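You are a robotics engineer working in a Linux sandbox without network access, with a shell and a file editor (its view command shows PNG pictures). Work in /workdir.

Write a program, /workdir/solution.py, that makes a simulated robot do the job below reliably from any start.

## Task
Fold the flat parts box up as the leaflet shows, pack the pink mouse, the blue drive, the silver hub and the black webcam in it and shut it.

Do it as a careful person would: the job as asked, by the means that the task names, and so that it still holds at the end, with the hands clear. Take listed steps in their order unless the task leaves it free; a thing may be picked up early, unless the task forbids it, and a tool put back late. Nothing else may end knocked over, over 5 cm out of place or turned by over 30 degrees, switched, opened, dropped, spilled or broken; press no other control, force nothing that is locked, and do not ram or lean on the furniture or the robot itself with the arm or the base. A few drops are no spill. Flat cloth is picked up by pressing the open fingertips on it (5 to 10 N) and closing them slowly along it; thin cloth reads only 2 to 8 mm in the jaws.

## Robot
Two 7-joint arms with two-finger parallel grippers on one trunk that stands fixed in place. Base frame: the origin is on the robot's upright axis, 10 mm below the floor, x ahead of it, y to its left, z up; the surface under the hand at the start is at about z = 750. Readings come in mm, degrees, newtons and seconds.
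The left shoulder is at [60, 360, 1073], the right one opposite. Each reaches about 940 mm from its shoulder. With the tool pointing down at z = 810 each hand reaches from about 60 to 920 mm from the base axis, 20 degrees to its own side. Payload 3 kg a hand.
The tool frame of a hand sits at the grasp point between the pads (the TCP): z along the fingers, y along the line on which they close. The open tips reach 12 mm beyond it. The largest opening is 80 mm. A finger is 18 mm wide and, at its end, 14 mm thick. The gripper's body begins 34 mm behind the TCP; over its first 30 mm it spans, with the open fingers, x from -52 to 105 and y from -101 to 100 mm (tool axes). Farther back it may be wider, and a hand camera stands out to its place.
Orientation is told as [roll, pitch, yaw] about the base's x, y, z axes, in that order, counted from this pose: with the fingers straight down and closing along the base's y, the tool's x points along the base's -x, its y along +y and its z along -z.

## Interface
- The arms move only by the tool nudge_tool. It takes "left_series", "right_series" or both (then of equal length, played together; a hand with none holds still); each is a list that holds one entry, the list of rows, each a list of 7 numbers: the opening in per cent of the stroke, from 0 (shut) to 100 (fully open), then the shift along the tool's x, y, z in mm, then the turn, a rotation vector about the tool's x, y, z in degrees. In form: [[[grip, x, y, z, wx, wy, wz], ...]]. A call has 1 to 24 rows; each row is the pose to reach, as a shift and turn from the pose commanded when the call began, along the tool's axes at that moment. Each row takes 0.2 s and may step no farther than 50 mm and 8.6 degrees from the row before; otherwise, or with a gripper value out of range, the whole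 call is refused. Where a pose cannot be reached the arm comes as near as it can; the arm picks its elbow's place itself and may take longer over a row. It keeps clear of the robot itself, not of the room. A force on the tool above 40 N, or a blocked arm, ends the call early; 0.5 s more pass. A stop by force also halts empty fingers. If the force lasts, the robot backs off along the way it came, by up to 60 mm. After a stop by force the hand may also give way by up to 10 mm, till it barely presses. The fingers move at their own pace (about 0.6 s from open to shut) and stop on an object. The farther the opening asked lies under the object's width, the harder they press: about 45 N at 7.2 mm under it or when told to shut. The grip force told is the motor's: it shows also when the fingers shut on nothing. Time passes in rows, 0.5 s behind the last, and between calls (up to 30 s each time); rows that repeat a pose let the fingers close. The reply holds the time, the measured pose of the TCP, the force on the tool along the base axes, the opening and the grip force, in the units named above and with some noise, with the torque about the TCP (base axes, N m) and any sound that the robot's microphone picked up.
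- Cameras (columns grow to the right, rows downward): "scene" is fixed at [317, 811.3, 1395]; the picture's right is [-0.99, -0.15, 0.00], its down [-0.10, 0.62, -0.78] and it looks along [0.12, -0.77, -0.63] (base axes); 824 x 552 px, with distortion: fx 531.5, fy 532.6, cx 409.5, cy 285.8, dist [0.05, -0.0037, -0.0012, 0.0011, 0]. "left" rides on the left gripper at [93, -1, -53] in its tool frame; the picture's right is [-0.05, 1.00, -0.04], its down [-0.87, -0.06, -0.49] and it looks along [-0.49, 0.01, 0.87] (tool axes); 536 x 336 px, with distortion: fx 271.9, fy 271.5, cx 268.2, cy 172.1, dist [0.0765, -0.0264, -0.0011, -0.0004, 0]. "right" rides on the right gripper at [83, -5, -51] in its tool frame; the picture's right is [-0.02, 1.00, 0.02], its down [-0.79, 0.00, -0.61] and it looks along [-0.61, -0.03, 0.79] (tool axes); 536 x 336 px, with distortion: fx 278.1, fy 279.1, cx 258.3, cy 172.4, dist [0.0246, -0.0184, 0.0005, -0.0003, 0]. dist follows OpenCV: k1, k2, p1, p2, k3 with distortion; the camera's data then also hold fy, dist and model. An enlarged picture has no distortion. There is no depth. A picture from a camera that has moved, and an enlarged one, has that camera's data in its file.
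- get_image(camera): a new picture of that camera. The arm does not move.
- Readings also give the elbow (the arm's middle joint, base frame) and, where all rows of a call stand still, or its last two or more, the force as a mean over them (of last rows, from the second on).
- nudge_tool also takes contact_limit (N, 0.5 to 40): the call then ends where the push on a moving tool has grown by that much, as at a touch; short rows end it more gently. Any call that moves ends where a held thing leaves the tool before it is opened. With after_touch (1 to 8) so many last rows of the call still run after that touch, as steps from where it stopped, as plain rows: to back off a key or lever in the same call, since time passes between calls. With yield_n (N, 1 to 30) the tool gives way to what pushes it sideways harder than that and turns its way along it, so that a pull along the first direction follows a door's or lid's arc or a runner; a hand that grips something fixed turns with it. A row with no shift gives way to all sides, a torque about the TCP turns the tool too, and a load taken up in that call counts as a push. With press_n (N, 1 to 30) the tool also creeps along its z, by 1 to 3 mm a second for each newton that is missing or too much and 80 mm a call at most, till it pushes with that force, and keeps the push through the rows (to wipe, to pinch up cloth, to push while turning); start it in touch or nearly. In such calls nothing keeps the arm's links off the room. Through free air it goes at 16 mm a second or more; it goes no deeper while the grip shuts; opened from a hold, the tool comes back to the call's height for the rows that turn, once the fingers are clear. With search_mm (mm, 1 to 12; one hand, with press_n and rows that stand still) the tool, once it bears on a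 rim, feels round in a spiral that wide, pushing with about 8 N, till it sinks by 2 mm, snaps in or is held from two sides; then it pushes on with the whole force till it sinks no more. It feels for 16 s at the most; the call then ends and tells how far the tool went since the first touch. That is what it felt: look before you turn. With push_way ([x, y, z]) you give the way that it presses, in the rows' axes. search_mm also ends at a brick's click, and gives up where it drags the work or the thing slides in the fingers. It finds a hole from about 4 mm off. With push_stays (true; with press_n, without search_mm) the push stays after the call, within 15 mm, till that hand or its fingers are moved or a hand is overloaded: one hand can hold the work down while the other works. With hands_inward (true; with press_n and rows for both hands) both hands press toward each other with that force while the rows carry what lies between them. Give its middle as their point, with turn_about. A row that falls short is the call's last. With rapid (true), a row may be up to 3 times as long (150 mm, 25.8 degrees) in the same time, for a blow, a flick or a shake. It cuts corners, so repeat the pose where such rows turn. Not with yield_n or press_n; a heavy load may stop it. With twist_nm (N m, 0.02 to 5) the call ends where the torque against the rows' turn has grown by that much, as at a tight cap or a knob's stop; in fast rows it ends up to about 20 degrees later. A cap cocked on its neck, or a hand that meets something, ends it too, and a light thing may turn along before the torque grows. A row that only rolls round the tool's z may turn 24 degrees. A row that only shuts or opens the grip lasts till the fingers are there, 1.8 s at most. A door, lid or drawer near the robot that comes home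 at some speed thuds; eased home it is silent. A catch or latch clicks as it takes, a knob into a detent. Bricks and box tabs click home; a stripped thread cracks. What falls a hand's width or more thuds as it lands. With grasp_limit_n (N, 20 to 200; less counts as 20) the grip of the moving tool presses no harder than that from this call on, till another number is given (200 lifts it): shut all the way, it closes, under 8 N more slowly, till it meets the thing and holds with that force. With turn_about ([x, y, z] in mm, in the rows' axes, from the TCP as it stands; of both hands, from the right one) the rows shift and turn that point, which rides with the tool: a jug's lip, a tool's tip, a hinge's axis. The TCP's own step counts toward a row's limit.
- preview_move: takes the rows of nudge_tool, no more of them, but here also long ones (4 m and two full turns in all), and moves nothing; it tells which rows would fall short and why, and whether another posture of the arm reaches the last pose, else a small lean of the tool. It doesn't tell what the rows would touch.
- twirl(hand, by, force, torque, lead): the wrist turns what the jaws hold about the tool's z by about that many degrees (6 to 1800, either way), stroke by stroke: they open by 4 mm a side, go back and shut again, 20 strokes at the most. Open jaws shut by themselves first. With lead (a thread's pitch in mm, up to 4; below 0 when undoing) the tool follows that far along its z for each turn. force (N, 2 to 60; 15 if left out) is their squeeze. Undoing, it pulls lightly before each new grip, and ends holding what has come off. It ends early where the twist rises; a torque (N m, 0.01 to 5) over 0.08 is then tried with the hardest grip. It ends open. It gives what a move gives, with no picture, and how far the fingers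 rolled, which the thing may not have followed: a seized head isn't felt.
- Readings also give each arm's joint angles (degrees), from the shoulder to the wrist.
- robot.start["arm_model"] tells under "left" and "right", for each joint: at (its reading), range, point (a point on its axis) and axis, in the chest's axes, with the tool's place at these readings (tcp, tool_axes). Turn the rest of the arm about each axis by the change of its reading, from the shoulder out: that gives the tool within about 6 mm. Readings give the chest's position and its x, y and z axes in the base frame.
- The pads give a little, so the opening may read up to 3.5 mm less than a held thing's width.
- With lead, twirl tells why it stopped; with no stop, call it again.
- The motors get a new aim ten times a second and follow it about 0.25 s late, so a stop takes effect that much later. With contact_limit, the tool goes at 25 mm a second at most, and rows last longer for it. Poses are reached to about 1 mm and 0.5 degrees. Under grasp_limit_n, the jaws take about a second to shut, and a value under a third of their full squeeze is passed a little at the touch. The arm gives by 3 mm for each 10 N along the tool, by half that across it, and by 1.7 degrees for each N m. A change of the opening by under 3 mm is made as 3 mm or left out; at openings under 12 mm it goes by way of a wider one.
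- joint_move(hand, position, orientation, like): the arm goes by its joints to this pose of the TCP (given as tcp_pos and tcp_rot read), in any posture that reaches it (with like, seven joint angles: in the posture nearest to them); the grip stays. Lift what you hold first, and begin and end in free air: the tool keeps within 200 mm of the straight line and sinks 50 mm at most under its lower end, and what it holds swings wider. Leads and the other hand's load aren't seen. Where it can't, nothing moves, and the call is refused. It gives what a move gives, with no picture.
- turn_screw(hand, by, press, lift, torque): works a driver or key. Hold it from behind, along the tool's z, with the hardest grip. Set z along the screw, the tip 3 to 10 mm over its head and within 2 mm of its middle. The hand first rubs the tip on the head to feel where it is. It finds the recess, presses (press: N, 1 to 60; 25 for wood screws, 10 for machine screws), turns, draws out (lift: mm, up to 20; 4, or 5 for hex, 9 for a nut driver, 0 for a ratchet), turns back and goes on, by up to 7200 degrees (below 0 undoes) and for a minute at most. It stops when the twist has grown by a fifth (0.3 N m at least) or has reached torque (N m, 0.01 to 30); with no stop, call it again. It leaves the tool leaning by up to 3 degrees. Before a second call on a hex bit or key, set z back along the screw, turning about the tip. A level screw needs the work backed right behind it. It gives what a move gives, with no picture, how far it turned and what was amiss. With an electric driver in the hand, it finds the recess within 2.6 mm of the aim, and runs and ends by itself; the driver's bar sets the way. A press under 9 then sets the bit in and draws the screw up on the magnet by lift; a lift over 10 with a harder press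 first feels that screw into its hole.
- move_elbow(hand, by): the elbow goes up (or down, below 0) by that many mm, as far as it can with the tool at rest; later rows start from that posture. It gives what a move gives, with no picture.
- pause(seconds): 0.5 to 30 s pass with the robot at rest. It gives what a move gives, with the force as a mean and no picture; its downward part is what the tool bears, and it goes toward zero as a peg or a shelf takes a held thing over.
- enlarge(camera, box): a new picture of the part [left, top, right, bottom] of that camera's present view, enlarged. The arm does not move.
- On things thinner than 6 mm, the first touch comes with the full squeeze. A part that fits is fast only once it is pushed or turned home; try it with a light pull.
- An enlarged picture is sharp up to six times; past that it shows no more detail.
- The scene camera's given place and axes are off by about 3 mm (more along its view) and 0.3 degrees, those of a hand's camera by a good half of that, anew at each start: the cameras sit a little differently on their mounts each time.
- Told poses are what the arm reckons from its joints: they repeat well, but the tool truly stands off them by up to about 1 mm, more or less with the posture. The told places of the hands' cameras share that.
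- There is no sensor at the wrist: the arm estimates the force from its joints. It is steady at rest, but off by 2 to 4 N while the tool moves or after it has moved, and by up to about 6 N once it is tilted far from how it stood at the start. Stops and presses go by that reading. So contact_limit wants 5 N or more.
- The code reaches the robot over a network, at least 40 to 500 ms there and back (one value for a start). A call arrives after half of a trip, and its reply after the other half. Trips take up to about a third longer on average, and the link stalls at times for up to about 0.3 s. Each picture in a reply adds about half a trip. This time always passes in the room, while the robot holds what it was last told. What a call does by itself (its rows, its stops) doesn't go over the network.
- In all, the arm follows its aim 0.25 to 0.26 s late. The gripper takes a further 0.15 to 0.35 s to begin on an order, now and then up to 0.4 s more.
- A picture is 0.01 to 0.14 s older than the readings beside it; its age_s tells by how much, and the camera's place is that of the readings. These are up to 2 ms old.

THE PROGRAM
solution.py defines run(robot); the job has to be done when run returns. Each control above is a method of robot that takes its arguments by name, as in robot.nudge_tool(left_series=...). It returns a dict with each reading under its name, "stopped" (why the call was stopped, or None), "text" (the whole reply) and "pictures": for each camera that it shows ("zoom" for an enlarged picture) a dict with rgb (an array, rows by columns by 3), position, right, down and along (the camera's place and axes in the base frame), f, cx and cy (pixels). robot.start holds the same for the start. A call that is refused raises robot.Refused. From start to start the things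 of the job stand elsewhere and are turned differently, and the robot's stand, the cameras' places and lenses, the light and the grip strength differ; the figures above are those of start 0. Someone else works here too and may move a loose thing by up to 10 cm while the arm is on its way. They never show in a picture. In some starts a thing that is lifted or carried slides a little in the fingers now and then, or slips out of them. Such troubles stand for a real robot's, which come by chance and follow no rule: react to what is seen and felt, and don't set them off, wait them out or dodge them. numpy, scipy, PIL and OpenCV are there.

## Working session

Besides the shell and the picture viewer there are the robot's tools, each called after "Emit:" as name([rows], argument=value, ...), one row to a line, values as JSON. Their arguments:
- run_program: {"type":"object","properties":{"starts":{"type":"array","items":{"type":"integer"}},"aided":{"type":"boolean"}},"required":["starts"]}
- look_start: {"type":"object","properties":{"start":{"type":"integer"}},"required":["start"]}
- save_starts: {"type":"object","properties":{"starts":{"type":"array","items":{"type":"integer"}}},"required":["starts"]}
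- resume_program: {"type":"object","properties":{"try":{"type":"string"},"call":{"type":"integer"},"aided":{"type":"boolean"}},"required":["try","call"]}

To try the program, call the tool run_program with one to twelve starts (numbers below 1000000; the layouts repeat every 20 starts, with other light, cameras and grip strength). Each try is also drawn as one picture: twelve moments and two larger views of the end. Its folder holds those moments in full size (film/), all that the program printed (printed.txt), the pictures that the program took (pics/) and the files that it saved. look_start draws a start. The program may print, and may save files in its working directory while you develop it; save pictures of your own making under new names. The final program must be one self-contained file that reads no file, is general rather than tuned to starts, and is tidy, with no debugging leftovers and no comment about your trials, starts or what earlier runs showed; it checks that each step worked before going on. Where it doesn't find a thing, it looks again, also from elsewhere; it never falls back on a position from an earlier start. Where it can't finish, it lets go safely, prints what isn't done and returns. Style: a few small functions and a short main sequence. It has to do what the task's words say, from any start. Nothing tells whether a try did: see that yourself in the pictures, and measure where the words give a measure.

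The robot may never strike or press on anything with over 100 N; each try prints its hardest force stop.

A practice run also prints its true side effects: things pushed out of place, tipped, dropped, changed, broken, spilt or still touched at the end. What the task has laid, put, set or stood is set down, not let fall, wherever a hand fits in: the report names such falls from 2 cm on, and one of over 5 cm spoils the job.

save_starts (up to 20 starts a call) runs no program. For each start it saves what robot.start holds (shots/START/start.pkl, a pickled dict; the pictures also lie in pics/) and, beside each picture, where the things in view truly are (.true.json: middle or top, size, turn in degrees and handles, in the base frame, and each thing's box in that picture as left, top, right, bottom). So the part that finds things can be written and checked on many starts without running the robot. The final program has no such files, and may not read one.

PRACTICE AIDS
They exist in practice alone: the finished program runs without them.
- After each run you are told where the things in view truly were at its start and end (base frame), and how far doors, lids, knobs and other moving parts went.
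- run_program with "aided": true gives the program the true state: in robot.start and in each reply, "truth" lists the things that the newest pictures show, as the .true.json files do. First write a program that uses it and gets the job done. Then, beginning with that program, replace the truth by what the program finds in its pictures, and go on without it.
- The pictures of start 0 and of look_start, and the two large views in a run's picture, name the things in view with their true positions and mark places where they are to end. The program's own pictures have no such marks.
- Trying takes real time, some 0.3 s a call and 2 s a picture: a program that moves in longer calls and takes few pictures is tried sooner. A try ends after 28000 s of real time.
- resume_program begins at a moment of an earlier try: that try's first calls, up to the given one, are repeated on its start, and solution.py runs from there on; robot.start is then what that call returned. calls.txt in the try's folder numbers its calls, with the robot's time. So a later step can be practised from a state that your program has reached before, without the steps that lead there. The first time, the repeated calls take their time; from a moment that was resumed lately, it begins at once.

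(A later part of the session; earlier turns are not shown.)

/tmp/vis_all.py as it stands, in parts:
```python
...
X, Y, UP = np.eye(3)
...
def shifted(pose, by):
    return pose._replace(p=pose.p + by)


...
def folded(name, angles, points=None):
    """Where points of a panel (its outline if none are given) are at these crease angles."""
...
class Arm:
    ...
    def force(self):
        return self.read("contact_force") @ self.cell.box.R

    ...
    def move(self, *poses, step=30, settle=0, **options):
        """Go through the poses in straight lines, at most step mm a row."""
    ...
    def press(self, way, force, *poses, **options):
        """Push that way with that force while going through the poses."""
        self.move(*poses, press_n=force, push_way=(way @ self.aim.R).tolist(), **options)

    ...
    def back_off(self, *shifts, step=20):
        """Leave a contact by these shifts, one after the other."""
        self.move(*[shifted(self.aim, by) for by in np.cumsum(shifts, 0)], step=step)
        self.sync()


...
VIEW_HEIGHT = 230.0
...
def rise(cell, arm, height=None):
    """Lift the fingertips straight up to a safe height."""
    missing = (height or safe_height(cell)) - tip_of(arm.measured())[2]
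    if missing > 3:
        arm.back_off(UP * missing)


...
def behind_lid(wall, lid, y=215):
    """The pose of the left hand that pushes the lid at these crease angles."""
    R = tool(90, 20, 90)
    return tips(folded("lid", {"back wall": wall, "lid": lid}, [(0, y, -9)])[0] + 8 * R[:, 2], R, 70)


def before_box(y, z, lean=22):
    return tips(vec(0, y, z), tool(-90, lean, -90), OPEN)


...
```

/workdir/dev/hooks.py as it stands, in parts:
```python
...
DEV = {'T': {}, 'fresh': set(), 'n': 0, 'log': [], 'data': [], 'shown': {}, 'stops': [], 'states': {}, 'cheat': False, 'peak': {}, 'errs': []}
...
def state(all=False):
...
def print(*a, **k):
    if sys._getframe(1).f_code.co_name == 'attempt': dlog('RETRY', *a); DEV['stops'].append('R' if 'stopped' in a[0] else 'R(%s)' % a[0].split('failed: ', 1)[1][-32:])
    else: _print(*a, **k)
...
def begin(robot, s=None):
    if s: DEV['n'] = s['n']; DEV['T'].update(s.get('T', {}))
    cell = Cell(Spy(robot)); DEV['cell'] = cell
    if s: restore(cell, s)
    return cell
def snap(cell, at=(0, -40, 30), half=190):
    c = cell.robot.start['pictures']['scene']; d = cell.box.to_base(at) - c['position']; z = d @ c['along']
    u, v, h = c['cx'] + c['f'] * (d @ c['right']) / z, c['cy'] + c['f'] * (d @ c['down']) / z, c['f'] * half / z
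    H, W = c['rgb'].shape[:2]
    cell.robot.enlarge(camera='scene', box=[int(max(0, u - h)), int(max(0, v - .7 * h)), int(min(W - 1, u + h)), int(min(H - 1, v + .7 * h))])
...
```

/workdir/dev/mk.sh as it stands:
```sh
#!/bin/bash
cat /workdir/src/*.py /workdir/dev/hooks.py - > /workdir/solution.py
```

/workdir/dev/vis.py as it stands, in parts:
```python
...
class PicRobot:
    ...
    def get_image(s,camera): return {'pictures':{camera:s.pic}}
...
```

```bash
cd /workdir && for s in 41 43 44 45 47 48 50 51 54 56; do echo -n "$s: "; grep ' take_hold ' runs/110_start$s/log.txt | awk '{printf "%s%s ", (NR%2? $3 : ">"), $7}' | sed 's/ >/>/g; s/g//g; s/N//g'; echo; done
```

```text
41: l10.4:0>2.9:27 l9.9:0>2.9:27 l9.7:2>2.9:10 r9.9:0>2.8:27 l9.9:0>2.9:27 l9.9:0>2.9:27 r7.6:0>2.8:27 r9.9:0>2.9:27 l9.9:0>2.9:27 l9.9:0>2.9:27 l9.9:0>2.9:27 l9.9:0>2.9:27 r9.7:14>9.7:27 l9.9:0>2.9:27 
43: l9.0:2>2.9:12 l9.9:1>2.9:23 l10.3:0>2.9:23 r9.9:0>2.9:23 l9.9:0>2.9:23 l9.9:0>2.9:23 r8.4:0>2.9:23 r9.9:0>2.9:24 l9.2:0>2.9:23 l9.9:0>2.9:23 l9.9:0>2.9:22 l9.9:0>2.9:23 l9.9:0>2.9:23 r9.7:11>9.7:23 l8.8:0>2.9:23 
44: l9.0:0>3.0:20 l9.5:0>3.0:8 l9.0:1>3.0:10 l9.2:2>3.0:9 l9.0:1>3.0:20 l9.5:1>3.0:8 l9.0:2>3.0:10 r10.0:0>3.0:20 l10.0:0>3.0:20 l10.0:0>3.0:20 r9.5:0>3.0:20 r10.0:0>3.0:20 l10.0:0>3.0:20 l10.0:0>3.0:20 l10.0:0>3.0:20 l10.0:0>3.0:20 l10.0:0>3.0:20 
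45: l9.1:0>2.7:44 l9.5:0>2.7:44 l9.9:0>2.7:45 r9.9:0>2.7:44 l9.9:0>2.7:44 l9.9:0>2.7:44 r9.1:0>2.7:44 r9.9:0>2.7:44 l9.5:0>2.7:44 l9.9:0>2.7:44 l9.9:0>2.7:44 l9.9:0>2.7:44 r9.5:22>9.5:44 l9.9:0>2.7:44 
47: l8.9:3>2.2:34 l10.0:0>3.0:34 l8.5:2>3.0:34 l8.1:2>3.0:22 r10.0:0>3.0:34 l10.0:0>3.0:34 l10.0:0>3.0:34 r9.2:0>3.0:34 r10.0:0>3.0:34 l10.0:0>3.0:34 l10.0:0>3.0:34 l10.0:0>3.0:34 l10.0:0>3.0:34 r9.6:17>9.6:34 l9.2:0>3.0:34 
48: l9.6:4>2.6:28 l9.9:1>2.9:28 l11.0:9>2.9:28 r9.9:0>2.9:28 l9.9:0>2.9:28 l9.9:0>2.9:28 r8.4:0>2.9:29 r9.9:0>2.9:28 l9.9:0>2.9:28 l9.9:0>2.9:28 l9.9:0>2.9:28 l9.9:0>2.9:28 r9.6:13>9.6:29 
50: l9.0:6>9.0:6 l9.3:4>2.9:16 l10.2:1>2.9:37 r9.9:0>2.9:37 l9.9:0>2.9:37 l9.9:0>2.9:37 r9.9:0>2.9:37 r9.9:0>2.9:37 l9.9:0>2.9:37 l9.9:0>2.9:37 
51: l8.5:0>2.4:44 l12.2:0>2.9:44 l8.5:0>2.9:44 r10.0:0>2.9:44 l10.0:0>2.9:43 l10.0:0>2.9:44 r8.8:0>2.9:44 r10.0:0>2.9:44 l10.0:0>2.9:44 l10.0:0>2.9:44 l10.0:0>2.9:44 l10.0:0>2.9:44 r9.4:44>9.4:44 l9.8:0>2.9:44 
54: l10.6:4>5.4:22 l9.3:7>2.6:15 l9.0:6>9.3:7 l2.9:14>10.9:8 l2.9:4>9.9:0 r2.9:34>9.9:0 l2.9:34>9.9:0 l2.9:34>9.9:0 r2.9:34>9.9:0 r2.9:34>9.0:0 l2.9:34>9.9:0 l2.9:34>9.9:0 l2.9:34>9.9:0 l2.9:34>9.6:18 r9.6:34>9.9:0 l2.9:34 
56: l10.4:6>6.9:27 l8.3:0>0.0:32 l9.9:0>0.0:34 l10.8:8>7.4:26 l9.9:7>3.1:14 
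```

```bash
cd /workdir && for s in 41 43 44 45 47 48 50 51 54; do echo -n "$s: "; grep ' rock_home ' runs/110_start$s/log.txt | awk '{printf "%s ", $7}' | sed 's/ >/>/g; s/g//g; s/N//g' | cut -c1-200; echo; done; dev/lg 110 50 372 392; dev/lg 110 44 502 520
```

```text
41: 29.3:6 16.1:19 10.1:27 9.2:24 9.2:24 9.2:24 9.2:25 10.9:27 9.4:24 10.6:27 9.4:24 10.6:27 9.4:24 

43: 28.8:8 25.3:19 18.5:20 9.2:22 9.2:23 9.2:23 9.2:23 11.0:22 9.5:23 11.0:22 9.5:23 11.0:23 9.5:23 

44: 26.5:16 

45: 28.5:16 11.0:44 9.9:42 9.1:40 9.1:40 9.1:39 9.1:39 10.6:44 9.1:40 10.3:44 9.1:40 10.3:43 9.1:40 

47: 25.2:24 11.1:33 10.0:33 9.2:30 9.2:30 9.2:30 9.2:30 10.7:34 9.2:30 10.7:34 9.2:30 10.4:34 9.2:31 

48: 29.6:4 17.4:16 10.1:26 9.3:24 9.3:23 9.3:24 9.3:23 10.7:28 9.3:24 10.7:28 9.3:24 10.7:28 9.3:24 

50: 28.8:4 

51: 28.9:6 11.2:44 9.8:42 9.2:39 9.2:39 9.2:39 9.2:39 10.5:44 9.2:40 10.3:44 9.3:40 10.2:44 9.3:40 

54: 29.4:7 11.2:34 9.9:32 9.3:30 9.3:29 9.3:30 9.3:30 10.6:33 9.3:30 10.6:35 9.3:29 10.2:34 9.3:30 

#372 roll_fron r -21,-94,64 ln25 F-2,-7,0 g43.5:0N box-1,+4,-0.7 fw=91 iw=12 lfe=93 rfe=93 wt=17
#373 roll_fron r -20,-81,54 ln25 F-1,-6,3 g43.8:0N box-1,+4,-0.7 wt=43
#374 roll_fron r -19,-70,44 ln26 F1,-6,5 g39.7:0N box-1,+3,-0.7 iw=10 lfe=97 rfe=96 wt=71
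#375 roll_fron r -19,-66,39 ln15 F1,-2,6 g36.8:0N box-1,+2,-0.7 wt=90
#376 roll_fron r -19,-65,32 ln1 F3,0,6 g33.9:0N box-1,+1,-0.7 iw=24 lfe=92 rfe=93 wt=97
#377 roll_fron r -19,-67,20 ln0 F0,-1,6 g31.7:2N iw=42
#378 let_go l 101,48,26 ln30 F2,2,1 g31.7:0N 
#379 rise l 101,48,110 ln30 F2,0,-2 g31.7:0N rfe=91
#380 stand_by l -86,291,280 ln0 F2,1,-1 g31.7:0N box-1,-0,-0.7 lfe=90
#381 rock_home r -20,-68,13 ln9 F-2,1,0 g28.8:4N box-1,+4,+0.3 iw=58
   !! stopped in row 2 (right hand): the held thing left the tool
RETRY roll front wall failed: the right arm stopped in row 2 (right hand): the held thing left the tool; the commanded pose is now the measu
#382 let_go r -20,-68,13 ln9 F-2,1,-0 g38.1:6N fw=88 iw=48 wt=95
#383 rise r -19,-68,109 ln9 F-0,1,-3 g38.1:8N box-1,-8,+0.3 TILT13 iw=50 wt=87
#384 stand_by r 109,-473,239 ln5 F-2,-1,0 g35.8:0N box+140,-503,+7.3 TILT5 fw=51 iw=27 rfe=88 wt=57
   !! stopped (right hand): the held thing left the tool
RETRY roll front wall failed: the right arm stopped (right hand): the held thing left the tool; the commanded pose is now the measured one
#385 stand_by r -45,-749,280 ln0 F-0,1,-1 g35.8:0N box+144,-503,+7.3 TILT5
#386 reach l 101,48,230 ln0 F1,2,1 g31.7:0N box+144,-503,+7.3 TILT5
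   way 0 of 4
#388 views_ove l 101,48,110 ln0 F2,2,-0 g0.0:29N box+144,-503,+7.3 TILT5
#390 stand_by l -86,290,280 ln0 F1,1,1 g0.0:28N box+144,-503,+7.3 TILT5
#391 reach r -147,-432,330 ln0 F0,-1,-2 g35.8:0N box+144,-503,+7.3 TILT5
   way 0 of 1
#393 stand_by r -44,-749,280 ln0 F-0,2,-1 g35.8:0N box+144,-503,+7.3 TILT5
#394 reach l -163,-33,330 ln0 F1,1,1 g0.0:28N box+144,-503,+7.3 TILT5
   way 0 of 1
#396 stand_by l -85,291,280 ln0 F1,-1,-0 g0.0:29N box+144,-503,+7.3 TILT5
#397 reach r 61,-374,330 ln0 F1,-2,-1 g35.8:0N box+144,-503,+7.3 TILT5
   way 0 of 1
#399 stand_by r -44,-750,280 ln0 F0,1,-1 g35.8:0N box+144,-503,+7.3 TILT5
#400 reach l 47,-23,330 ln0 F1,0,0 g0.0:28N box+144,-503,+7.3 TILT5
   way 0 of 1
#402 stand_by l -85,290,280 ln0 F2,0,1 g0.0:29N box+144,-503,+7.3 TILT5
#403 reach r -105,-251,330 ln0 F0,-1,-1 g35.8:0N box+144,-503,+7.3 TILT5
   way 0 of 1
#405 reach r -70,-609,330 ln0 F-1,1,-1 g35.8:0N box+144,-503,+7.3 TILT5
   way 0 of 1
RETRY roll front wall failed: the box is nowhere to be seen
#407 let_go l -85,290,280 ln0 F1,1,1 g32.0:0N box+144,-503,+7.3 TILT5
#408 stand_by r -44,-749,280 ln0 F-0,2,-0 g35.8:0N box+144,-503,+7.3 TILT5
#409 reach l 102,49,230 ln0 F1,1,-0 g32.0:0N box+144,-503,+7.3 TILT5
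   way 0 of 4
#411 views_ove l 101,49,110 ln0 F2,1,-0 g0.0:28N box+144,-503,+7.3 TILT5
#413 stand_by l -86,291,280 ln0 F0,1,1 g0.0:30N box+144,-503,+7.3 TILT5
#414 reach r -147,-432,330 ln0 F0,-0,0 g35.8:0N box+144,-503,+7.3 TILT5
   way 0 of 1
#416 stand_by r -44,-748,280 ln0 F0,1,-1 g35.8:0N box+144,-503,+7.3 TILT5
#417 reach l -163,-32,330 ln0 F1,2,1 g0.0:29N box+144,-503,+7.3 TILT5
   way 0 of 1
#419 stand_by l -85,290,280 ln0 F2,1,1 g0.0:29N box+144,-503,+7.3 TILT5
#420 reach r 61,-376,329 ln0 F-0,0,-1 g35.8:0N box+144,-503,+7.3 TILT5
   way 0 of 1
#422 stand_by r -44,-748,280 ln0 F1,-1,-0 g35.8:0N box+144,-503,+7.3 TILT5
#423 reach l 47,-23,330 ln0 F1,-0,-0 g0.0:29N box+144,-503,+7.3 TILT5
   way 0 of 1
#425 stand_by l -85,290,280 ln0 F2,1,0 g0.0:29N box+144,-503,+7.3 TILT5
#426 reach r -104,-251,330 ln0 F1,-0,-1 g35.8:0N box+144,-503,+7.3 TILT5
   way 0 of 1
#428 reach r -70,-610,330 ln0 F-0,2,-1 g35.8:0N box+144,-503,+7.3 TILT5
   way 0 of 1
RETRY roll front wall failed: the box is nowhere to be seen
#430 let_go l -86,291,280 ln0 F1,1,0 g32.0:0N box+144,-503,+7.3 TILT5
FAIL the box is nowhere to be seen
#502 roll_fron r -21,-94,64 ln25 F-3,-8,2 g42.8:0N box-0,+3,-1.3 fw=91 iw=12 lfe=93 rfe=92 wt=17
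#503 roll_fron r -21,-82,54 ln25 F-3,-5,3 g43.0:0N box-0,+3,-1.3 lfe=95 rfe=95 wt=42
#504 roll_fron r -20,-71,45 ln25 F-1,-3,6 g39.5:0N box-1,+3,-1.3 iw=10 wt=68
#505 roll_fron r -19,-66,39 ln15 F-2,-1,4 g36.8:0N box-1,+2,-1.3 wt=91
#506 roll_fron r -19,-65,33 ln1 F-1,-0,7 g33.8:0N box-1,+1,-1.3 iw=21 wt=98
#507 roll_fron r -19,-67,21 ln0 F-1,-0,8 g32.0:2N iw=39 lfe=93 rfe=93
#508 let_go l 101,47,26 ln30 F-1,-1,2 g32.0:0N 
#509 rise l 101,48,110 ln30 F-0,-1,2 g32.0:0N lfe=91 rfe=91
#510 stand_by l -284,226,280 ln0 F-2,-2,4 g32.0:0N iw=42
#511 rock_home r -19,-65,16 ln8 F-1,-3,4 g26.5:16N box-0,+8,-0.3 iw=58
   !! stopped in row 2 (right hand): the held thing left the tool
RETRY roll front wall failed: the right arm stopped in row 2 (right hand): the held thing left the tool; the commanded pose is now the measu
#512 let_go r -19,-66,15 ln9 F-0,0,2 g35.5:2N box-1,+3,-0.3 fw=88 iw=50 lfe=90
#513 rise r -19,-64,109 ln9 F-2,-1,1 g34.5:0N box+0,+10,-0.3 fw=52 iw=28 rfe=88 wt=58
#514 stand_by r 15,-771,280 ln0 F-1,1,1 g34.5:0N box+0,+10,-0.3
#515 reach l 102,48,230 ln0 F-0,1,2 g32.0:0N box+0,+10,-0.3
   way 0 of 4
#517 views_ove l 102,48,110 ln0 F2,1,3 g0.0:16N box+0,+10,-0.3
#518 LOOK True {'fw': 104} box-1,+2,-0.4
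#519 descend l 102,48,133 ln30 F-0,-0,3 g35.0:0N box-1,+2,-0.4
#520 descend l 102,48,133 ln30 F-0,-0,3 g35.0:0N box-1,+2,-0.4
```

```bash
cd /workdir && dev/lg 110 47 859 884 'stand_by\|way\|descend'; for s in 45 54; do echo; sed -n '/===== shut/,$p' runs/110_start$s/log.txt | grep 'swing\|tuck\|LOOK' | cut -c1-120; done
```

```text
#863 swing_lid r -0,-70,52 ln30 F-4,-1,18 g79.9:0N 
#864 reach l -0,299,140 ln20 F-1,-0,-1 g79.9:0N 
#869 swing_lid l -1,117,175 ln20 F-1,2,-1 g69.9:0N f=52 l=8
#870 swing_lid l -1,8,139 ln20 F-1,1,2 g69.9:0N l=41
#871 swing_lid r -1,-111,53 ln30 F-0,1,-1 g79.9:0N bw=91
#872 swing_lid l -1,11,97 ln20 F-0,1,1 g69.9:0N l=56
#873 tuck_flap r 1,-81,99 ln22 F-1,-3,-2 g79.9:0N f=61
#874 tuck_flap r 1,-60,81 ln22 F-0,-3,-4 g79.9:0N f=106 l=54
#875 tuck_flap r 1,-63,74 ln22 F-1,-0,0 g79.5:0N f=101 l=56
#876 tuck_flap l 0,9,95 ln20 F-3,5,6 g69.9:0N box+2,-1,-0.6 f=103
#877 tuck_flap r 1,-66,64 ln22 F0,-2,1 g79.9:0N box+2,-1,-0.6 f=101 l=59
#878 tuck_flap l -0,5,90 ln20 F-1,6,6 g69.9:0N box+2,-1,-0.6 f=104 l=61
#879 tuck_flap r 1,-67,58 ln22 F-0,-3,-2 g79.5:0N 
#880 tuck_flap l 0,2,84 ln20 F-3,4,9 g69.9:0N box+2,-2,-0.6 f=110 l=65
#881 tuck_flap r 1,-76,56 ln22 F-2,-0,-2 g79.5:0N box+2,-2,-0.6 f=98
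#882 tuck_flap l 0,-1,78 ln20 F-1,1,2 g69.9:0N box+2,-2,-0.6 f=94 l=70
   !! stopped in row 6 (left hand): 40 N 
RETRY shut failed: the left arm stopped in row 6 (left hand): the force on the tool passed its limit at 40 N (the readings are from after th
#883 rise r 1,-83,68 ln21 F-1,-2,-2 g79.9:0N box+3,-2,-0.6 bw=89 f=86 l=66
   !! stopped in row 3 (left hand): 40 N 
#884 rise l -0,2,237 ln20 F-2,-1,-2 g69.9:0N box+2,-2,-0.6 f=67 l=54

#815 LOOK True {'bw': 18, 'l': 0, 'f': 60} 
#820 swing_lid r -0,-70,52 ln30 F-5,-0,19 g80.2:0N 
#826 swing_lid l -1,117,176 ln20 F-0,2,1 g69.9:0N f=49 l=8
#827 swing_lid l -1,8,139 ln20 F-1,1,2 g69.9:0N l=40
#828 swing_lid r -1,-111,54 ln30 F-0,2,-0 g80.2:0N bw=91 iw=90
#829 swing_lid l -0,12,98 ln20 F1,2,2 g69.9:0N l=55
#830 tuck_flap r 1,-82,103 ln22 F-0,-2,0 g80.2:0N f=54
#831 tuck_flap r 1,-60,81 ln22 F1,-2,-1 g80.2:0N f=105 l=54
#832 tuck_flap r 1,-63,73 ln22 F1,2,2 g80.2:0N f=100 l=55
#833 tuck_flap l 1,10,96 ln20 F-1,6,9 g69.9:0N box+0,-2,+0.5
#834 tuck_flap r 1,-65,64 ln22 F1,1,3 g80.2:0N box+0,-2,+0.5 l=59
#835 tuck_flap l 0,7,90 ln20 F-2,7,8 g69.9:0N box+0,-2,+0.5 f=103 l=60
#836 tuck_flap r 1,-67,58 ln22 F2,-1,0 g80.2:0N box+0,-2,+0.5
#837 tuck_flap l 1,3,85 ln20 F-0,7,8 g69.9:0N box+1,-3,+0.5 f=109 l=64
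#838 tuck_flap r 0,-76,56 ln22 F-1,-0,0 g80.2:0N box+1,-3,+0.5 f=96
#839 tuck_flap l 0,-5,64 ln20 F-1,6,5 g69.9:1N box+2,-2,+0.5 f=115 l=80
#840 tuck_flap r 0,-116,55 ln22 F0,2,-0 g80.2:0N box+2,-3,+0.5 f=96
#841 tuck_flap l -0,-9,54 ln20 F-2,4,3 g69.9:0N box+1,-4,+0.5 f=92 l=87
#842 tuck_flap l -0,-9,47 ln20 F-4,1,17 g69.9:0N box+2,-3,+0.5 f=87 l=93
#849 LOOK True {'l': 90} box+2,-2,+0.5

#839 LOOK True {'bw': 18, 'l': 0, 'f': 60} 
#844 swing_lid r -0,-70,52 ln30 F1,-1,18 g80.0:0N 
#850 swing_lid l -0,118,176 ln20 F-0,2,-1 g70.1:0N f=50 l=8
#851 swing_lid l 0,8,140 ln20 F-1,0,1 g69.8:0N l=40
#852 swing_lid r -1,-111,53 ln30 F3,-0,0 g80.0:0N bw=91
#853 swing_lid l -0,11,98 ln20 F-1,0,4 g70.1:0N l=56
#854 tuck_flap r 1,-82,103 ln22 F2,-1,-1 g80.0:0N f=54
#855 tuck_flap r 1,-60,82 ln22 F2,-4,-4 g80.0:0N f=104
#856 tuck_flap r 1,-63,74 ln22 F1,-3,0 g80.0:0N f=99
#857 tuck_flap l -0,10,96 ln20 F-2,7,8 g70.1:0N 
#858 tuck_flap r 1,-66,65 ln22 F1,-2,0 g80.0:0N l=59
#859 tuck_flap l 0,6,90 ln20 F-1,5,8 g70.1:0N f=101 l=61
#860 tuck_flap r 1,-67,59 ln22 F1,-3,-1 g80.0:0N 
#861 tuck_flap l 1,3,85 ln20 F-1,5,8 g70.1:0N f=106 l=64
#862 tuck_flap r 1,-77,56 ln22 F2,-2,-2 g80.0:0N box+1,-2,-0.3 f=93
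#863 tuck_flap l 0,-7,63 ln20 F-1,1,2 g70.1:0N bw=86 f=90 l=86
#864 tuck_flap r 1,-116,56 ln22 F1,-1,0 g80.0:0N 
#865 tuck_flap l 0,-9,54 ln20 F-0,-0,2 g70.1:0N bw=88 l=90
#866 tuck_flap l -0,-9,47 ln20 F-5,-0,13 g70.1:0N f=84 l=95
#873 LOOK True {'l': 91} 
```

```bash
cd /workdir && dev/lg 110 47 885 916 'stand_by\|way\|descend\|reach'; ls runs/110_start47 runs/110_start47/film; grep -n '^88[1-3]\|^91[34]' runs/110_start47/calls.txt | cut -c1-300
```

```text
#886 rise r 0,-83,238 ln21 F-0,0,-1 g79.9:0N box+2,-2,-0.6 f=67 l=35
#889 views_ove r 0,-71,238 ln0 F-1,0,-0 g79.9:0N box+2,-2,-0.6
#890 LOOK True {'bw': 46, 'l': 35, 'f': 66} 
#895 swing_lid r -0,-70,51 ln30 F-4,-2,18 g79.5:0N 
#901 swing_lid l -1,8,139 ln20 F-1,1,1 g69.9:0N l=58
#902 swing_lid r -1,-110,53 ln30 F-0,2,-0 g79.9:0N bw=77
#903 swing_lid l -1,11,97 ln20 F-2,0,-0 g69.9:0N bw=83 l=65
#904 tuck_flap r 0,-81,99 ln22 F-1,-0,-1 g79.5:0N l=63
#905 tuck_flap r 1,-60,83 ln22 F1,-2,-1 g79.9:0N f=107
#906 tuck_flap r 0,-63,73 ln22 F-1,-0,-0 g79.5:0N f=93
#907 tuck_flap l 0,9,95 ln20 F-3,6,8 g69.6:0N 
#908 tuck_flap r 1,-66,63 ln22 F-1,-2,0 g79.9:0N l=67
#909 tuck_flap l -0,5,90 ln20 F-4,5,8 g69.9:0N bw=85 f=96
#910 tuck_flap r 0,-68,58 ln22 F1,-1,-1 g79.5:0N l=69
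#911 tuck_flap l -0,2,86 ln20 F-2,6,10 g69.9:0N 
#912 tuck_flap r 0,-78,54 ln22 F-2,-1,-2 g79.9:0N f=84 l=71
#913 tuck_flap l 1,-0,78 ln20 F-1,2,4 g69.9:0N box+2,+0,+0.6 f=75 l=75
   !! stopped in row 7 (left hand): 47 N 
RETRY shut failed: the left arm stopped in row 7 (left hand): the force on the tool passed its limit at 47 N (the readings are from after th
#914 rise r 1,-81,167 ln21 F0,1,-1 g79.9:0N box+2,+3,-0.4 bw=90 f=-7 l=71
#915 rise l 1,-0,237 ln20 F-1,0,-4 g69.9:0N box+2,+3,+0.6 f=-4 l=40
runs/110_start47:
calls.txt
data.pkl
film
film.png
log.txt
pics
printed.txt
solution.py
summary.txt

runs/110_start47/film:
00_0s.png
01_56s.png
02_99s.png
03_157s.png
04_244s.png
05_376s.png
06_522s.png
07_719s.png
08_889s.png
09_1095s.png
10_1280s.png
11_1523s.png
881:881 1400.5 s nudge_tool
882:882 1402.3 s nudge_tool
883:883 1403.4 s nudge_tool
913:913 1452.3 s nudge_tool
914:914 1454.3 s nudge_tool
```

```bash
cd /workdir && cat dev/st; cat > /tmp/t.py <<'E'
def run(robot):
    cell = begin(robot, S); left, right = cell.arms
    left.commanded = left.commanded._replace(gap=70); right.commanded = right.commanded._replace(gap=80)
    try:
        snap(cell, (0, -30, 70), 130)
        for lid in (70, 72, 74, 76, 78):
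            left.move(behind_lid(90, lid), step=4)
        snap(cell, (0, -30, 70), 130)
        for lid in (80, 82):
            left.move(behind_lid(90, lid), step=4)
    except Trouble as e: pass
    print('\n'.join(DEV['log'])); print(state(True), right.force())
E
(echo "S = $(dev/st 110 47 854)"; cat /tmp/t.py) | dev/mk.sh
```

```text
#!/usr/bin/env python3
"""st run start call: the saved state as a literal"""
import sys,pickle,json
r,s,n=sys.argv[1:4]; d=pickle.load(open(f'/workdir/runs/{int(r):03d}_start{s}/data.pkl','rb'))[1][int(n)]
print(repr(json.loads(json.dumps(d))))
```

Emit:
resume_program(try="110_start47", call=881, aided=true)

```text
start 47: the program ran to its end; ended at 1408 s after 13 calls; force stops 1, the hardest at 40 N; side effects: sp box lid is still touched; sp box flap is still touched; picture: runs/111_start47/film.png
truly, at the start (base frame, mm): flat parts box middle [435.0, 172.0, 733.0], turned 6.0 degrees; pink mouse middle [452.0, -118.0, 746.0], turned 38.0 degrees; flat parts box inside top [435.0, 173.0, 734.0], turned 6.0 degrees; blue drive middle [638.0, -223.0, 739.0], turned 153.0 degrees; silver hub middle [618.0, -53.0, 740.0], turned -163.0 degrees; black webcam middle [361.0, -118.0, 745.0], turned 58.0 degrees; box leaflet middle [795.0, 184.0, 864.0], turned -86.0 degrees; flat parts box right side middle [558.0, 184.0, 733.0], turned to 0.0 degrees (shut 90.0, open 0.0); flat parts box right back ear middle [548.0, 287.0, 733.0], turned to 0.0 degrees (shut 90.0, open 0.0); flat parts box right front ear middle [569.0, 78.0, 733.0], turned to -0.0 degrees (shut 90.0, open 0.0); flat parts box right lid wing middle [528.0, 388.0, 733.0], turned to 0.0 degrees (shut 90.0, open 0.0); flat parts box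 back wall middle [424.0, 275.0, 733.0], turned to -0.0 degrees (shut 90.0, open 0.0); flat parts box front wall middle [445.0, 68.0, 733.0], turned to -0.0 degrees (shut 90.0, open 0.0); flat parts box wall top middle [448.0, 42.0, 733.0], turned to -0.0 degrees (shut 90.0, open 0.0); flat parts box inner wall middle [451.0, 17.0, 733.0], turned to 0.0 degrees (shut 90.0, open 0.0); flat parts box lid middle [414.0, 374.0, 733.0], turned to 0.0 degrees (shut 90.0, open 0.0)
truly, at the end (base frame, mm): flat parts box middle [439.0, 224.0, 733.0], turned -10.0 degrees; flat parts box lid middle [440.0, 232.0, 787.0], turned to 86.1 degrees (shut 90.0, open 0.0); flat parts box wall top middle [426.0, 147.0, 778.0], turned to 89.1 degrees (shut 90.0, open 0.0); flat parts box lid flap middle [427.0, 155.0, 779.0], turned to 90.4 degrees (shut 90.0, open 0.0); flat parts box front wall middle [425.0, 143.0, 755.0], turned to 89.3 degrees (shut 90.0, open 0.0); flat parts box inner wall middle [427.0, 150.0, 756.0], turned to 90.0 degrees (shut 90.0, open 0.0); flat parts box left front ear middle [354.0, 159.0, 755.0], turned to 89.6 degrees (shut 90.0, open 0.0); flat parts box left lid wing middle [344.0, 243.0, 771.0], turned to 91.9 degrees (shut 90.0, open 0.0); flat parts box back wall middle [453.0, 306.0, 755.0], turned to 86.5 degrees (shut 90.0, open 0.0); flat parts box right lid wing middle [534.0, 211.0, 771.0], turned to 92.4 degrees (shut 90.0, open 0.0); flat parts box left side middle [339.0, 241.0, 755.0], turned to 90.2 degrees (shut 90.0, open 0.0); flat parts box right side middle [539.0, 207.0, 755.0], turned to 90.2 degrees (shut 90.0, open 0.0); box leaflet middle [795.0, 184.0, 864.0], turned -86.0 degrees
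truly, parts that move: flat parts box right side turns from 90 (shut) to 0 (open) degrees: 0 at the start, 0 to 163 on the way, 90.2 at the end; flat parts box right back ear turns from 90 (shut) to 0 (open) degrees: 0 at the start, -78.8 to 161.6 on the way, 87 at the end; flat parts box right front ear turns from 90 (shut) to 0 (open) degrees: -0 at the start, -78.7 to 138.4 on the way, 89.6 at the end; flat parts box right lid wing turns from 90 (shut) to 0 (open) degrees: 0 at the start, 0 to 162.2 on the way, 92.4 at the end; flat parts box back wall turns from 90 (shut) to 0 (open) degrees: -0 at the start, -1.5 to 90.6 on the way, 86.5 at the end; flat parts box front wall turns from 90 (shut) to 0 (open) degrees: -0 at the start, -0.1 to 90.7 on the way, 89.3 at the end; flat parts box wall top turns from 90 (shut) to 0 (open) degrees: -0 at the start, -0 to 98.1 on the way, 89.1 at the end; flat parts box inner wall turns from 90 (shut) to 0 (open) degrees: 0 at the start, 0 to 107.6 on the way, 90 at the end
#860 run l 0,-0,81 ln20 F-1,3,6 g69.9:0N box+2,-2,-0.7 bw=90 f=97 fw=89 iw=90 lbe=90 lfe=90 ls=90 lw=92 l=67 rbe=87 rfe=90 rs=90 rw=93 wt=89
#861 run l 0,-1,80 ln20 F-3,4,11 g69.9:0N box+2,-2,-0.7
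#862 run l 0,-1,78 ln20 F-4,7,15 g69.9:0N box+2,-2,-0.7
#863 run l 0,-2,76 ln20 F-7,4,20 g69.9:0N box+2,-2,-0.7 f=102 l=70
#864 run l -1,-5,68 ln20 F-2,3,2 g69.9:0N box+1,-2,-0.7 f=109 l=78
#866 run l -1,-7,64 ln20 F-1,1,-0 g69.9:0N box+2,+2,-0.7 bw=86 f=91 l=85
#867 run l -0,-8,62 ln20 F-2,1,2 g69.9:0N box+2,+2,-0.7
box+2,+2,-0.7 bw=86 f=90 fw=89 iw=90 lbe=90 lfe=90 ls=90 lw=92 l=86 rbe=87 rfe=90 rs=90 rw=92 wt=89 [-1.  -0.5 -1.5]
```

```bash
cd /workdir; ls runs/111_start47/pics | tail; python3 -c "
import cv2,glob,numpy as np
f=sorted(glob.glob('runs/111_start47/pics/*zoom*.png'))[-2:]
im=[cv2.imread(x) for x in f]; print([i.shape for i in im])
cv2.imwrite('pics/m.png',np.hstack([cv2.resize(i,(700,490)) for i in im]))"
```

```text
946_left.json
946_left.png
947_right.json
947_right.png
948_scene.json
948_scene.png
949_zoom.json
949_zoom.png
955_zoom.json
955_zoom.png
[(549, 824, 3), (549, 824, 3)]
```

View /workdir/pics/m.png

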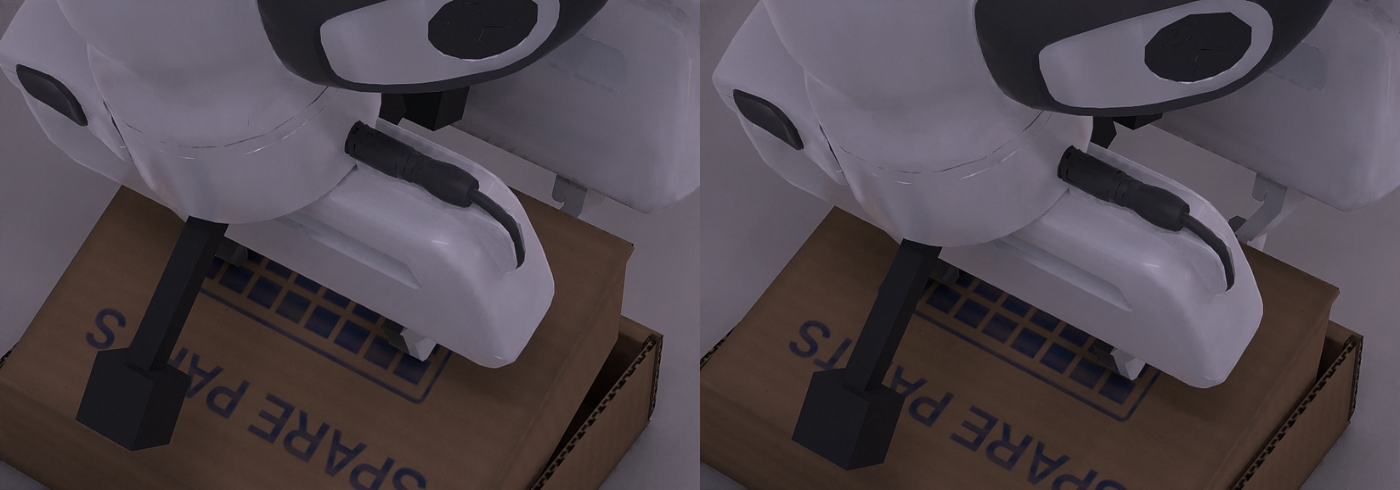

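```bash
cd /workdir && cat > /tmp/t.py <<'E'
def before_flap(lid, flap):
    _, y, z = folded("flap", {"back wall": 90, "lid": lid, "flap": flap}, [(0, 315.5, 0)])[0]
    return before_box(y - 5, z - 13)
def run(robot):
    cell = begin(robot, S); left, right = cell.arms
    left.commanded = left.commanded._replace(gap=70); right.commanded = right.commanded._replace(gap=80)
    try:
        first = before_flap(56, 50)
        right.move(shifted(first, -30 * Y), first, step=15)
        right.move(*[before_flap(56, flap) for flap in (65, 80, 95, 110)], step=5)
        cell.robot.get_image(camera='right')
        for lid in (60, 64, 68):
            right.move(before_flap(min(lid, 66), 108), step=5)
            left.move(behind_lid(90, lid), step=5)
        cell.robot.get_image(camera='right')
        right.move(before_box(-76, 56), step=8)
        for lid in (72, 76, 82):
            left.move(behind_lid(90, lid), step=4)
    except Trouble as e: pass
    print('\n'.join(DEV['log']))
E
(echo "S = $(dev/st 110 47 854)"; cat /tmp/t.py) | dev/mk.sh
```

```text
(no output)
```

Emit:
resume_program(try="110_start47", call=872, aided=true)

```text
start 47: the program ran to its end; ended at 1405 s after 17 calls; force stops 2, the hardest at 40 N; side effects: sp box lid is still touched; sp box flap is still touched; picture: runs/112_start47/film.png
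truly, at the start (base frame, mm): flat parts box middle [435.0, 172.0, 733.0], turned 6.0 degrees; pink mouse middle [452.0, -118.0, 746.0], turned 38.0 degrees; flat parts box inside top [435.0, 173.0, 734.0], turned 6.0 degrees; blue drive middle [638.0, -223.0, 739.0], turned 153.0 degrees; silver hub middle [618.0, -53.0, 740.0], turned -163.0 degrees; black webcam middle [361.0, -118.0, 745.0], turned 58.0 degrees; box leaflet middle [795.0, 184.0, 864.0], turned -86.0 degrees; flat parts box right side middle [558.0, 184.0, 733.0], turned to 0.0 degrees (shut 90.0, open 0.0); flat parts box right back ear middle [548.0, 287.0, 733.0], turned to 0.0 degrees (shut 90.0, open 0.0); flat parts box right front ear middle [569.0, 78.0, 733.0], turned to -0.0 degrees (shut 90.0, open 0.0); flat parts box right lid wing middle [528.0, 388.0, 733.0], turned to 0.0 degrees (shut 90.0, open 0.0); flat parts box back wall middle [424.0, 275.0, 733.0], turned to -0.0 degrees (shut 90.0, open 0.0); flat parts box front wall middle [445.0, 68.0, 733.0], turned to -0.0 degrees (shut 90.0, open 0.0); flat parts box wall top middle [448.0, 42.0, 733.0], turned to -0.0 degrees (shut 90.0, open 0.0); flat parts box inner wall middle [451.0, 17.0, 733.0], turned to 0.0 degrees (shut 90.0, open 0.0); flat parts box lid middle [414.0, 374.0, 733.0], turned to 0.0 degrees (shut 90.0, open 0.0)
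truly, at the end (base frame, mm): flat parts box middle [439.0, 221.0, 733.0], turned -10.0 degrees; pink mouse middle [386.0, 211.0, 749.0], turned 33.0 degrees; blue drive middle [424.0, 272.0, 742.0], turned 170.0 degrees; silver hub middle [499.0, 232.0, 743.0], turned -73.0 degrees; black webcam middle [457.0, 192.0, 748.0], turned 124.0 degrees; flat parts box lid middle [440.0, 230.0, 804.0], turned to 69.8 degrees (shut 90.0, open 0.0); flat parts box wall top middle [425.0, 143.0, 778.0], turned to 89.1 degrees (shut 90.0, open 0.0); flat parts box lid flap middle [428.0, 156.0, 812.0], turned to 99.6 degrees (shut 90.0, open 0.0); flat parts box front wall middle [425.0, 140.0, 755.0], turned to 89.4 degrees (shut 90.0, open 0.0); flat parts box inner wall middle [426.0, 147.0, 756.0], turned to 90.0 degrees (shut 90.0, open 0.0); flat parts box left lid wing middle [344.0, 237.0, 789.0], turned to 92.1 degrees (shut 90.0, open 0.0); flat parts box back wall middle [452.0, 301.0, 755.0], turned to 90.2 degrees (shut 90.0, open 0.0); flat parts box right lid wing middle [534.0, 205.0, 789.0], turned to 92.6 degrees (shut 90.0, open 0.0); flat parts box left side middle [339.0, 238.0, 755.0], turned to 90.2 degrees (shut 90.0, open 0.0); flat parts box right side middle [539.0, 204.0, 755.0], turned to 90.2 degrees (shut 90.0, open 0.0); flat parts box left back ear middle [377.0, 311.0, 755.0], turned to 89.7 degrees (shut 90.0, open 0.0)
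truly, parts that move: flat parts box right side turns from 90 (shut) to 0 (open) degrees: 0 at the start, 0 to 163 on the way, 90.2 at the end; flat parts box right back ear turns from 90 (shut) to 0 (open) degrees: 0 at the start, -78.8 to 161.6 on the way, 90 at the end; flat parts box right front ear turns from 90 (shut) to 0 (open) degrees: -0 at the start, -78.7 to 138.4 on the way, 89.6 at the end; flat parts box right lid wing turns from 90 (shut) to 0 (open) degrees: 0 at the start, 0 to 162.2 on the way, 92.6 at the end; flat parts box back wall turns from 90 (shut) to 0 (open) degrees: -0 at the start, -1.5 to 90.6 on the way, 90.2 at the end; flat parts box front wall turns from 90 (shut) to 0 (open) degrees: -0 at the start, -0.1 to 90.7 on the way, 89.4 at the end; flat parts box wall top turns from 90 (shut) to 0 (open) degrees: -0 at the start, -0 to 98.1 on the way, 89.1 at the end; flat parts box inner wall turns from 90 (shut) to 0 (open) degrees: 0 at the start, 0 to 107.6 on the way, 90 at the end
#859 run r -0,-86,110 ln22 F-1,-2,-2 g79.9:0N bw=90 f=58 fw=89 iw=90 lbe=90 lfe=90 ls=90 lw=92 l=55 rbe=90 rfe=90 rs=90 rw=93 wt=89
#860 run r 1,-61,84 ln22 F-0,-3,0 g79.9:0N f=113
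#862 run r -0,-65,75 ln22 F-1,-1,1 g79.5:0N f=98
#863 run l 0,9,96 ln20 F-3,5,8 g69.9:0N l=57
#864 run r 0,-67,66 ln22 F-1,-2,0 g79.5:0N l=59
#865 run l 1,5,89 ln20 F-1,6,6 g69.9:0N box+2,-1,-0.7 f=102 l=62
#866 run r -0,-68,60 ln22 F-2,-1,-1 g79.9:0N box+2,-1,-0.7
#867 run l 0,3,86 ln20 F-2,6,8 g69.9:0N box+2,-1,-0.7 l=64
#869 run r -0,-76,56 ln22 F-1,-2,-2 g79.9:0N box+2,-1,-0.7 f=94
#870 run l 1,0,81 ln20 F-2,7,14 g69.9:0N box+2,-1,-0.7 l=67
#871 run l 0,-2,78 ln20 F-0,0,-0 g69.9:0N box+2,-1,-0.7 f=100 l=70
   !! stopped in row 2 (left hand): 40 N
```

```bash
cd /workdir && python3 -c "
import cv2,glob,numpy as np
f=sorted(glob.glob('runs/112_start47/pics/*right*.png'))[-2:]
im=[cv2.imread(x) for x in f]
cv2.imwrite('pics/m.png',np.clip(np.hstack([cv2.resize(i,None,fx=1.4,fy=1.4) for i in im])*1.6,0,255))"
```

```text
[ WARN:0@0.050] global loadsave.cpp:1063 imwrite_ Unsupported depth image for selected encoder is fallbacked to CV_8U.
```

View /workdir/pics/m.png

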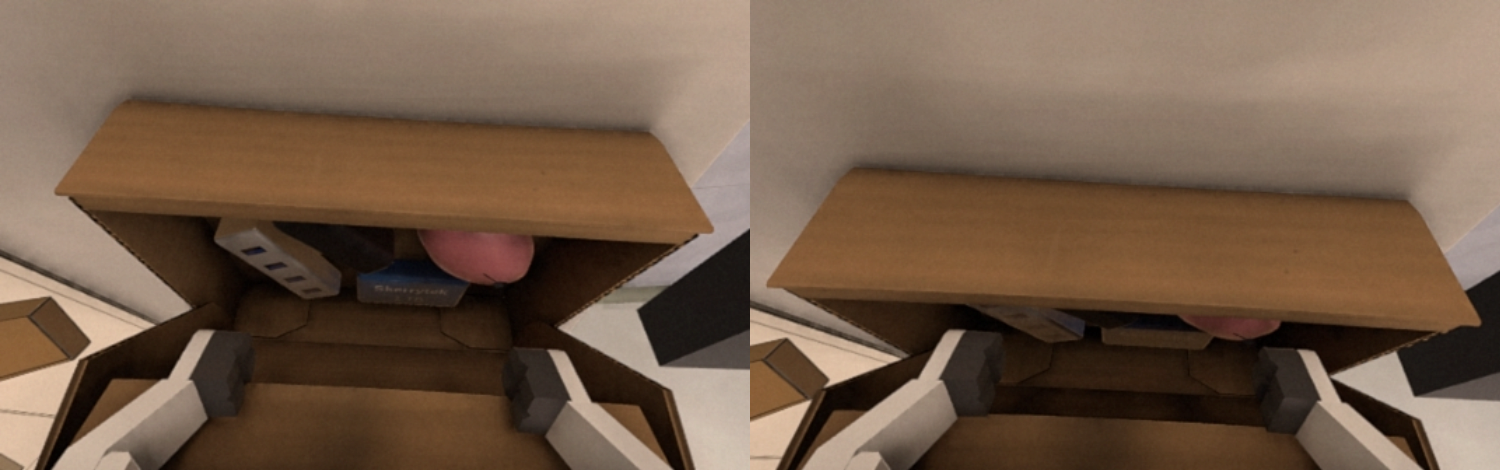

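```bash
cd /workdir && cat > /tmp/t.py <<'E'
def before_flap(lid, flap):
    _, y, z = folded("flap", {"back wall": 90, "lid": lid, "flap": flap}, [(0, 306, 0)])[0]
    return before_box(y - 8.3, z - 3.4)
def run(robot):
    cell = begin(robot, S); left, right = cell.arms
    left.commanded = left.commanded._replace(gap=70); right.commanded = right.commanded._replace(gap=80)
    try:
        right.move(before_box(-115, 150))
        right.move(*[before_flap(56, flap) for flap in range(0, 106, 15)], step=8)
        for lid in (60, 64, 68, 72, 76):
            right.move(before_flap(min(lid, 74), 105), step=5)
            left.move(behind_lid(90, lid), step=5)
        left.move(behind_lid(90, 82), step=4)
        right.back_off(-40 * Y)
        left.move(behind_lid(90, 88), step=4)
        left.press(-UP, 15, settle=9)
        rise(cell, left, VIEW_HEIGHT)
    except Trouble as e: pass
    print('\n'.join(DEV['log']))
E
(echo "S = $(dev/st 110 47 854)"; cat /tmp/t.py) | dev/mk.sh
```

```text
(no output)
```

Emit:
resume_program(try="110_start47", call=872, aided=true)

```text
start 47: the program ran to its end; ended at 1415 s after 21 calls; force stops 0; side effects: none; picture: runs/113_start47/film.png
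truly, at the start (base frame, mm): flat parts box middle [435.0, 172.0, 733.0], turned 6.0 degrees; pink mouse middle [452.0, -118.0, 746.0], turned 38.0 degrees; flat parts box inside top [435.0, 173.0, 734.0], turned 6.0 degrees; blue drive middle [638.0, -223.0, 739.0], turned 153.0 degrees; silver hub middle [618.0, -53.0, 740.0], turned -163.0 degrees; black webcam middle [361.0, -118.0, 745.0], turned 58.0 degrees; box leaflet middle [795.0, 184.0, 864.0], turned -86.0 degrees; flat parts box right side middle [558.0, 184.0, 733.0], turned to 0.0 degrees (shut 90.0, open 0.0); flat parts box right back ear middle [548.0, 287.0, 733.0], turned to 0.0 degrees (shut 90.0, open 0.0); flat parts box right front ear middle [569.0, 78.0, 733.0], turned to -0.0 degrees (shut 90.0, open 0.0); flat parts box right lid wing middle [528.0, 388.0, 733.0], turned to 0.0 degrees (shut 90.0, open 0.0); flat parts box back wall middle [424.0, 275.0, 733.0], turned to -0.0 degrees (shut 90.0, open 0.0); flat parts box front wall middle [445.0, 68.0, 733.0], turned to -0.0 degrees (shut 90.0, open 0.0); flat parts box wall top middle [448.0, 42.0, 733.0], turned to -0.0 degrees (shut 90.0, open 0.0); flat parts box inner wall middle [451.0, 17.0, 733.0], turned to 0.0 degrees (shut 90.0, open 0.0); flat parts box lid middle [414.0, 374.0, 733.0], turned to 0.0 degrees (shut 90.0, open 0.0)
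truly, at the end (base frame, mm): flat parts box middle [439.0, 225.0, 733.0], turned -10.0 degrees; flat parts box wall top middle [425.0, 147.0, 778.0], turned to 89.0 degrees (shut 90.0, open 0.0); flat parts box front wall middle [425.0, 144.0, 755.0], turned to 89.4 degrees (shut 90.0, open 0.0); flat parts box inner wall middle [426.0, 151.0, 756.0], turned to 90.1 degrees (shut 90.0, open 0.0); flat parts box lid flap middle [427.0, 156.0, 753.0], turned to 84.5 degrees (shut 90.0, open 0.0); flat parts box lid middle [440.0, 232.0, 774.0], turned to 95.1 degrees (shut 90.0, open 0.0); flat parts box left side middle [339.0, 242.0, 755.0], turned to 90.2 degrees (shut 90.0, open 0.0); flat parts box right side middle [539.0, 208.0, 755.0], turned to 90.2 degrees (shut 90.0, open 0.0); flat parts box right lid wing middle [534.0, 214.0, 757.0], turned to 92.4 degrees (shut 90.0, open 0.0); flat parts box left lid wing middle [344.0, 246.0, 757.0], turned to 91.9 degrees (shut 90.0, open 0.0); flat parts box back wall middle [452.0, 306.0, 755.0], turned to 87.4 degrees (shut 90.0, open 0.0); box leaflet middle [795.0, 184.0, 864.0], turned -86.0 degrees
truly, parts that move: flat parts box right side turns from 90 (shut) to 0 (open) degrees: 0 at the start, 0 to 90.2 on the way, 90.2 at the end; flat parts box right back ear turns from 90 (shut) to 0 (open) degrees: 0 at the start, 0 to 90 on the way, 89.4 at the end; flat parts box right front ear turns from 90 (shut) to 0 (open) degrees: -0 at the start, -0 to -0 on the way, -0 at the end; flat parts box right lid wing turns from 90 (shut) to 0 (open) degrees: 0 at the start, 0 to 92.6 on the way, 92.4 at the end; flat parts box back wall turns from 90 (shut) to 0 (open) degrees: -0 at the start, -0 to 90.6 on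 the way, 87.4 at the end; flat parts box front wall turns from 90 (shut) to 0 (open) degrees: -0 at the start, -0 to 89.4 on the way, 89.4 at the end; flat parts box wall top turns from 90 (shut) to 0 (open) degrees: -0 at the start, -0 to 89.1 on the way, 89 at the end; flat parts box inner wall turns from 90 (shut) to 0 (open) degrees: 0 at the start, 0 to 90.1 on the way, 90.1 at the end
#859 run r -0,-116,151 ln22 F1,0,-0 g79.9:0N bw=90 f=52 fw=89 iw=90 lbe=90 lfe=90 ls=90 lw=92 l=56 rbe=90 rfe=90 rs=90 rw=93 wt=89
#860 run r 0,-64,104 ln22 F-1,-3,1 g79.9:0N bw=88 f=102 l=59
#861 run r -0,-67,95 ln22 F-0,-2,1 g79.9:0N 
#862 run l 1,7,93 ln20 F-1,4,-0 g69.9:0N l=63
#863 run r 0,-70,84 ln22 F1,-0,1 g79.9:0N 
#864 run l 0,4,87 ln20 F-1,3,-1 g69.9:0N l=67
#865 run r -0,-73,75 ln22 F-0,-1,-0 g79.9:0N 
#866 run l 0,1,82 ln20 F-1,3,0 g69.9:0N f=99 l=71
#867 run r -0,-74,64 ln22 F-0,-1,1 g79.9:0N bw=86
#868 run l 0,-2,77 ln20 F-1,3,-0 g69.9:0N l=75
#869 run r 0,-75,59 ln22 F-1,-1,1 g79.9:0N 
#870 run l 1,-4,71 ln20 F-1,2,0 g69.9:0N f=95 l=80
#871 run l 0,-7,62 ln20 F-2,2,2 g69.9:0N box+1,+3,-0.7 f=90 l=86
#872 run r 0,-115,59 ln22 F0,1,-1 g79.9:0N box+1,+3,-0.7
#873 run l 0,-9,53 ln20 F-0,2,1 g69.9:0N box+1,+3,-0.7 f=88 l=91
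#874 run l 0,-10,47 ln20 F-3,-1,14 g69.9:0N box+1,+3,-0.7 f=84 l=95
#875 rise l -0,-9,225 ln20 F-1,0,-3 g69.9:0N box+1,+3,-0.7
```

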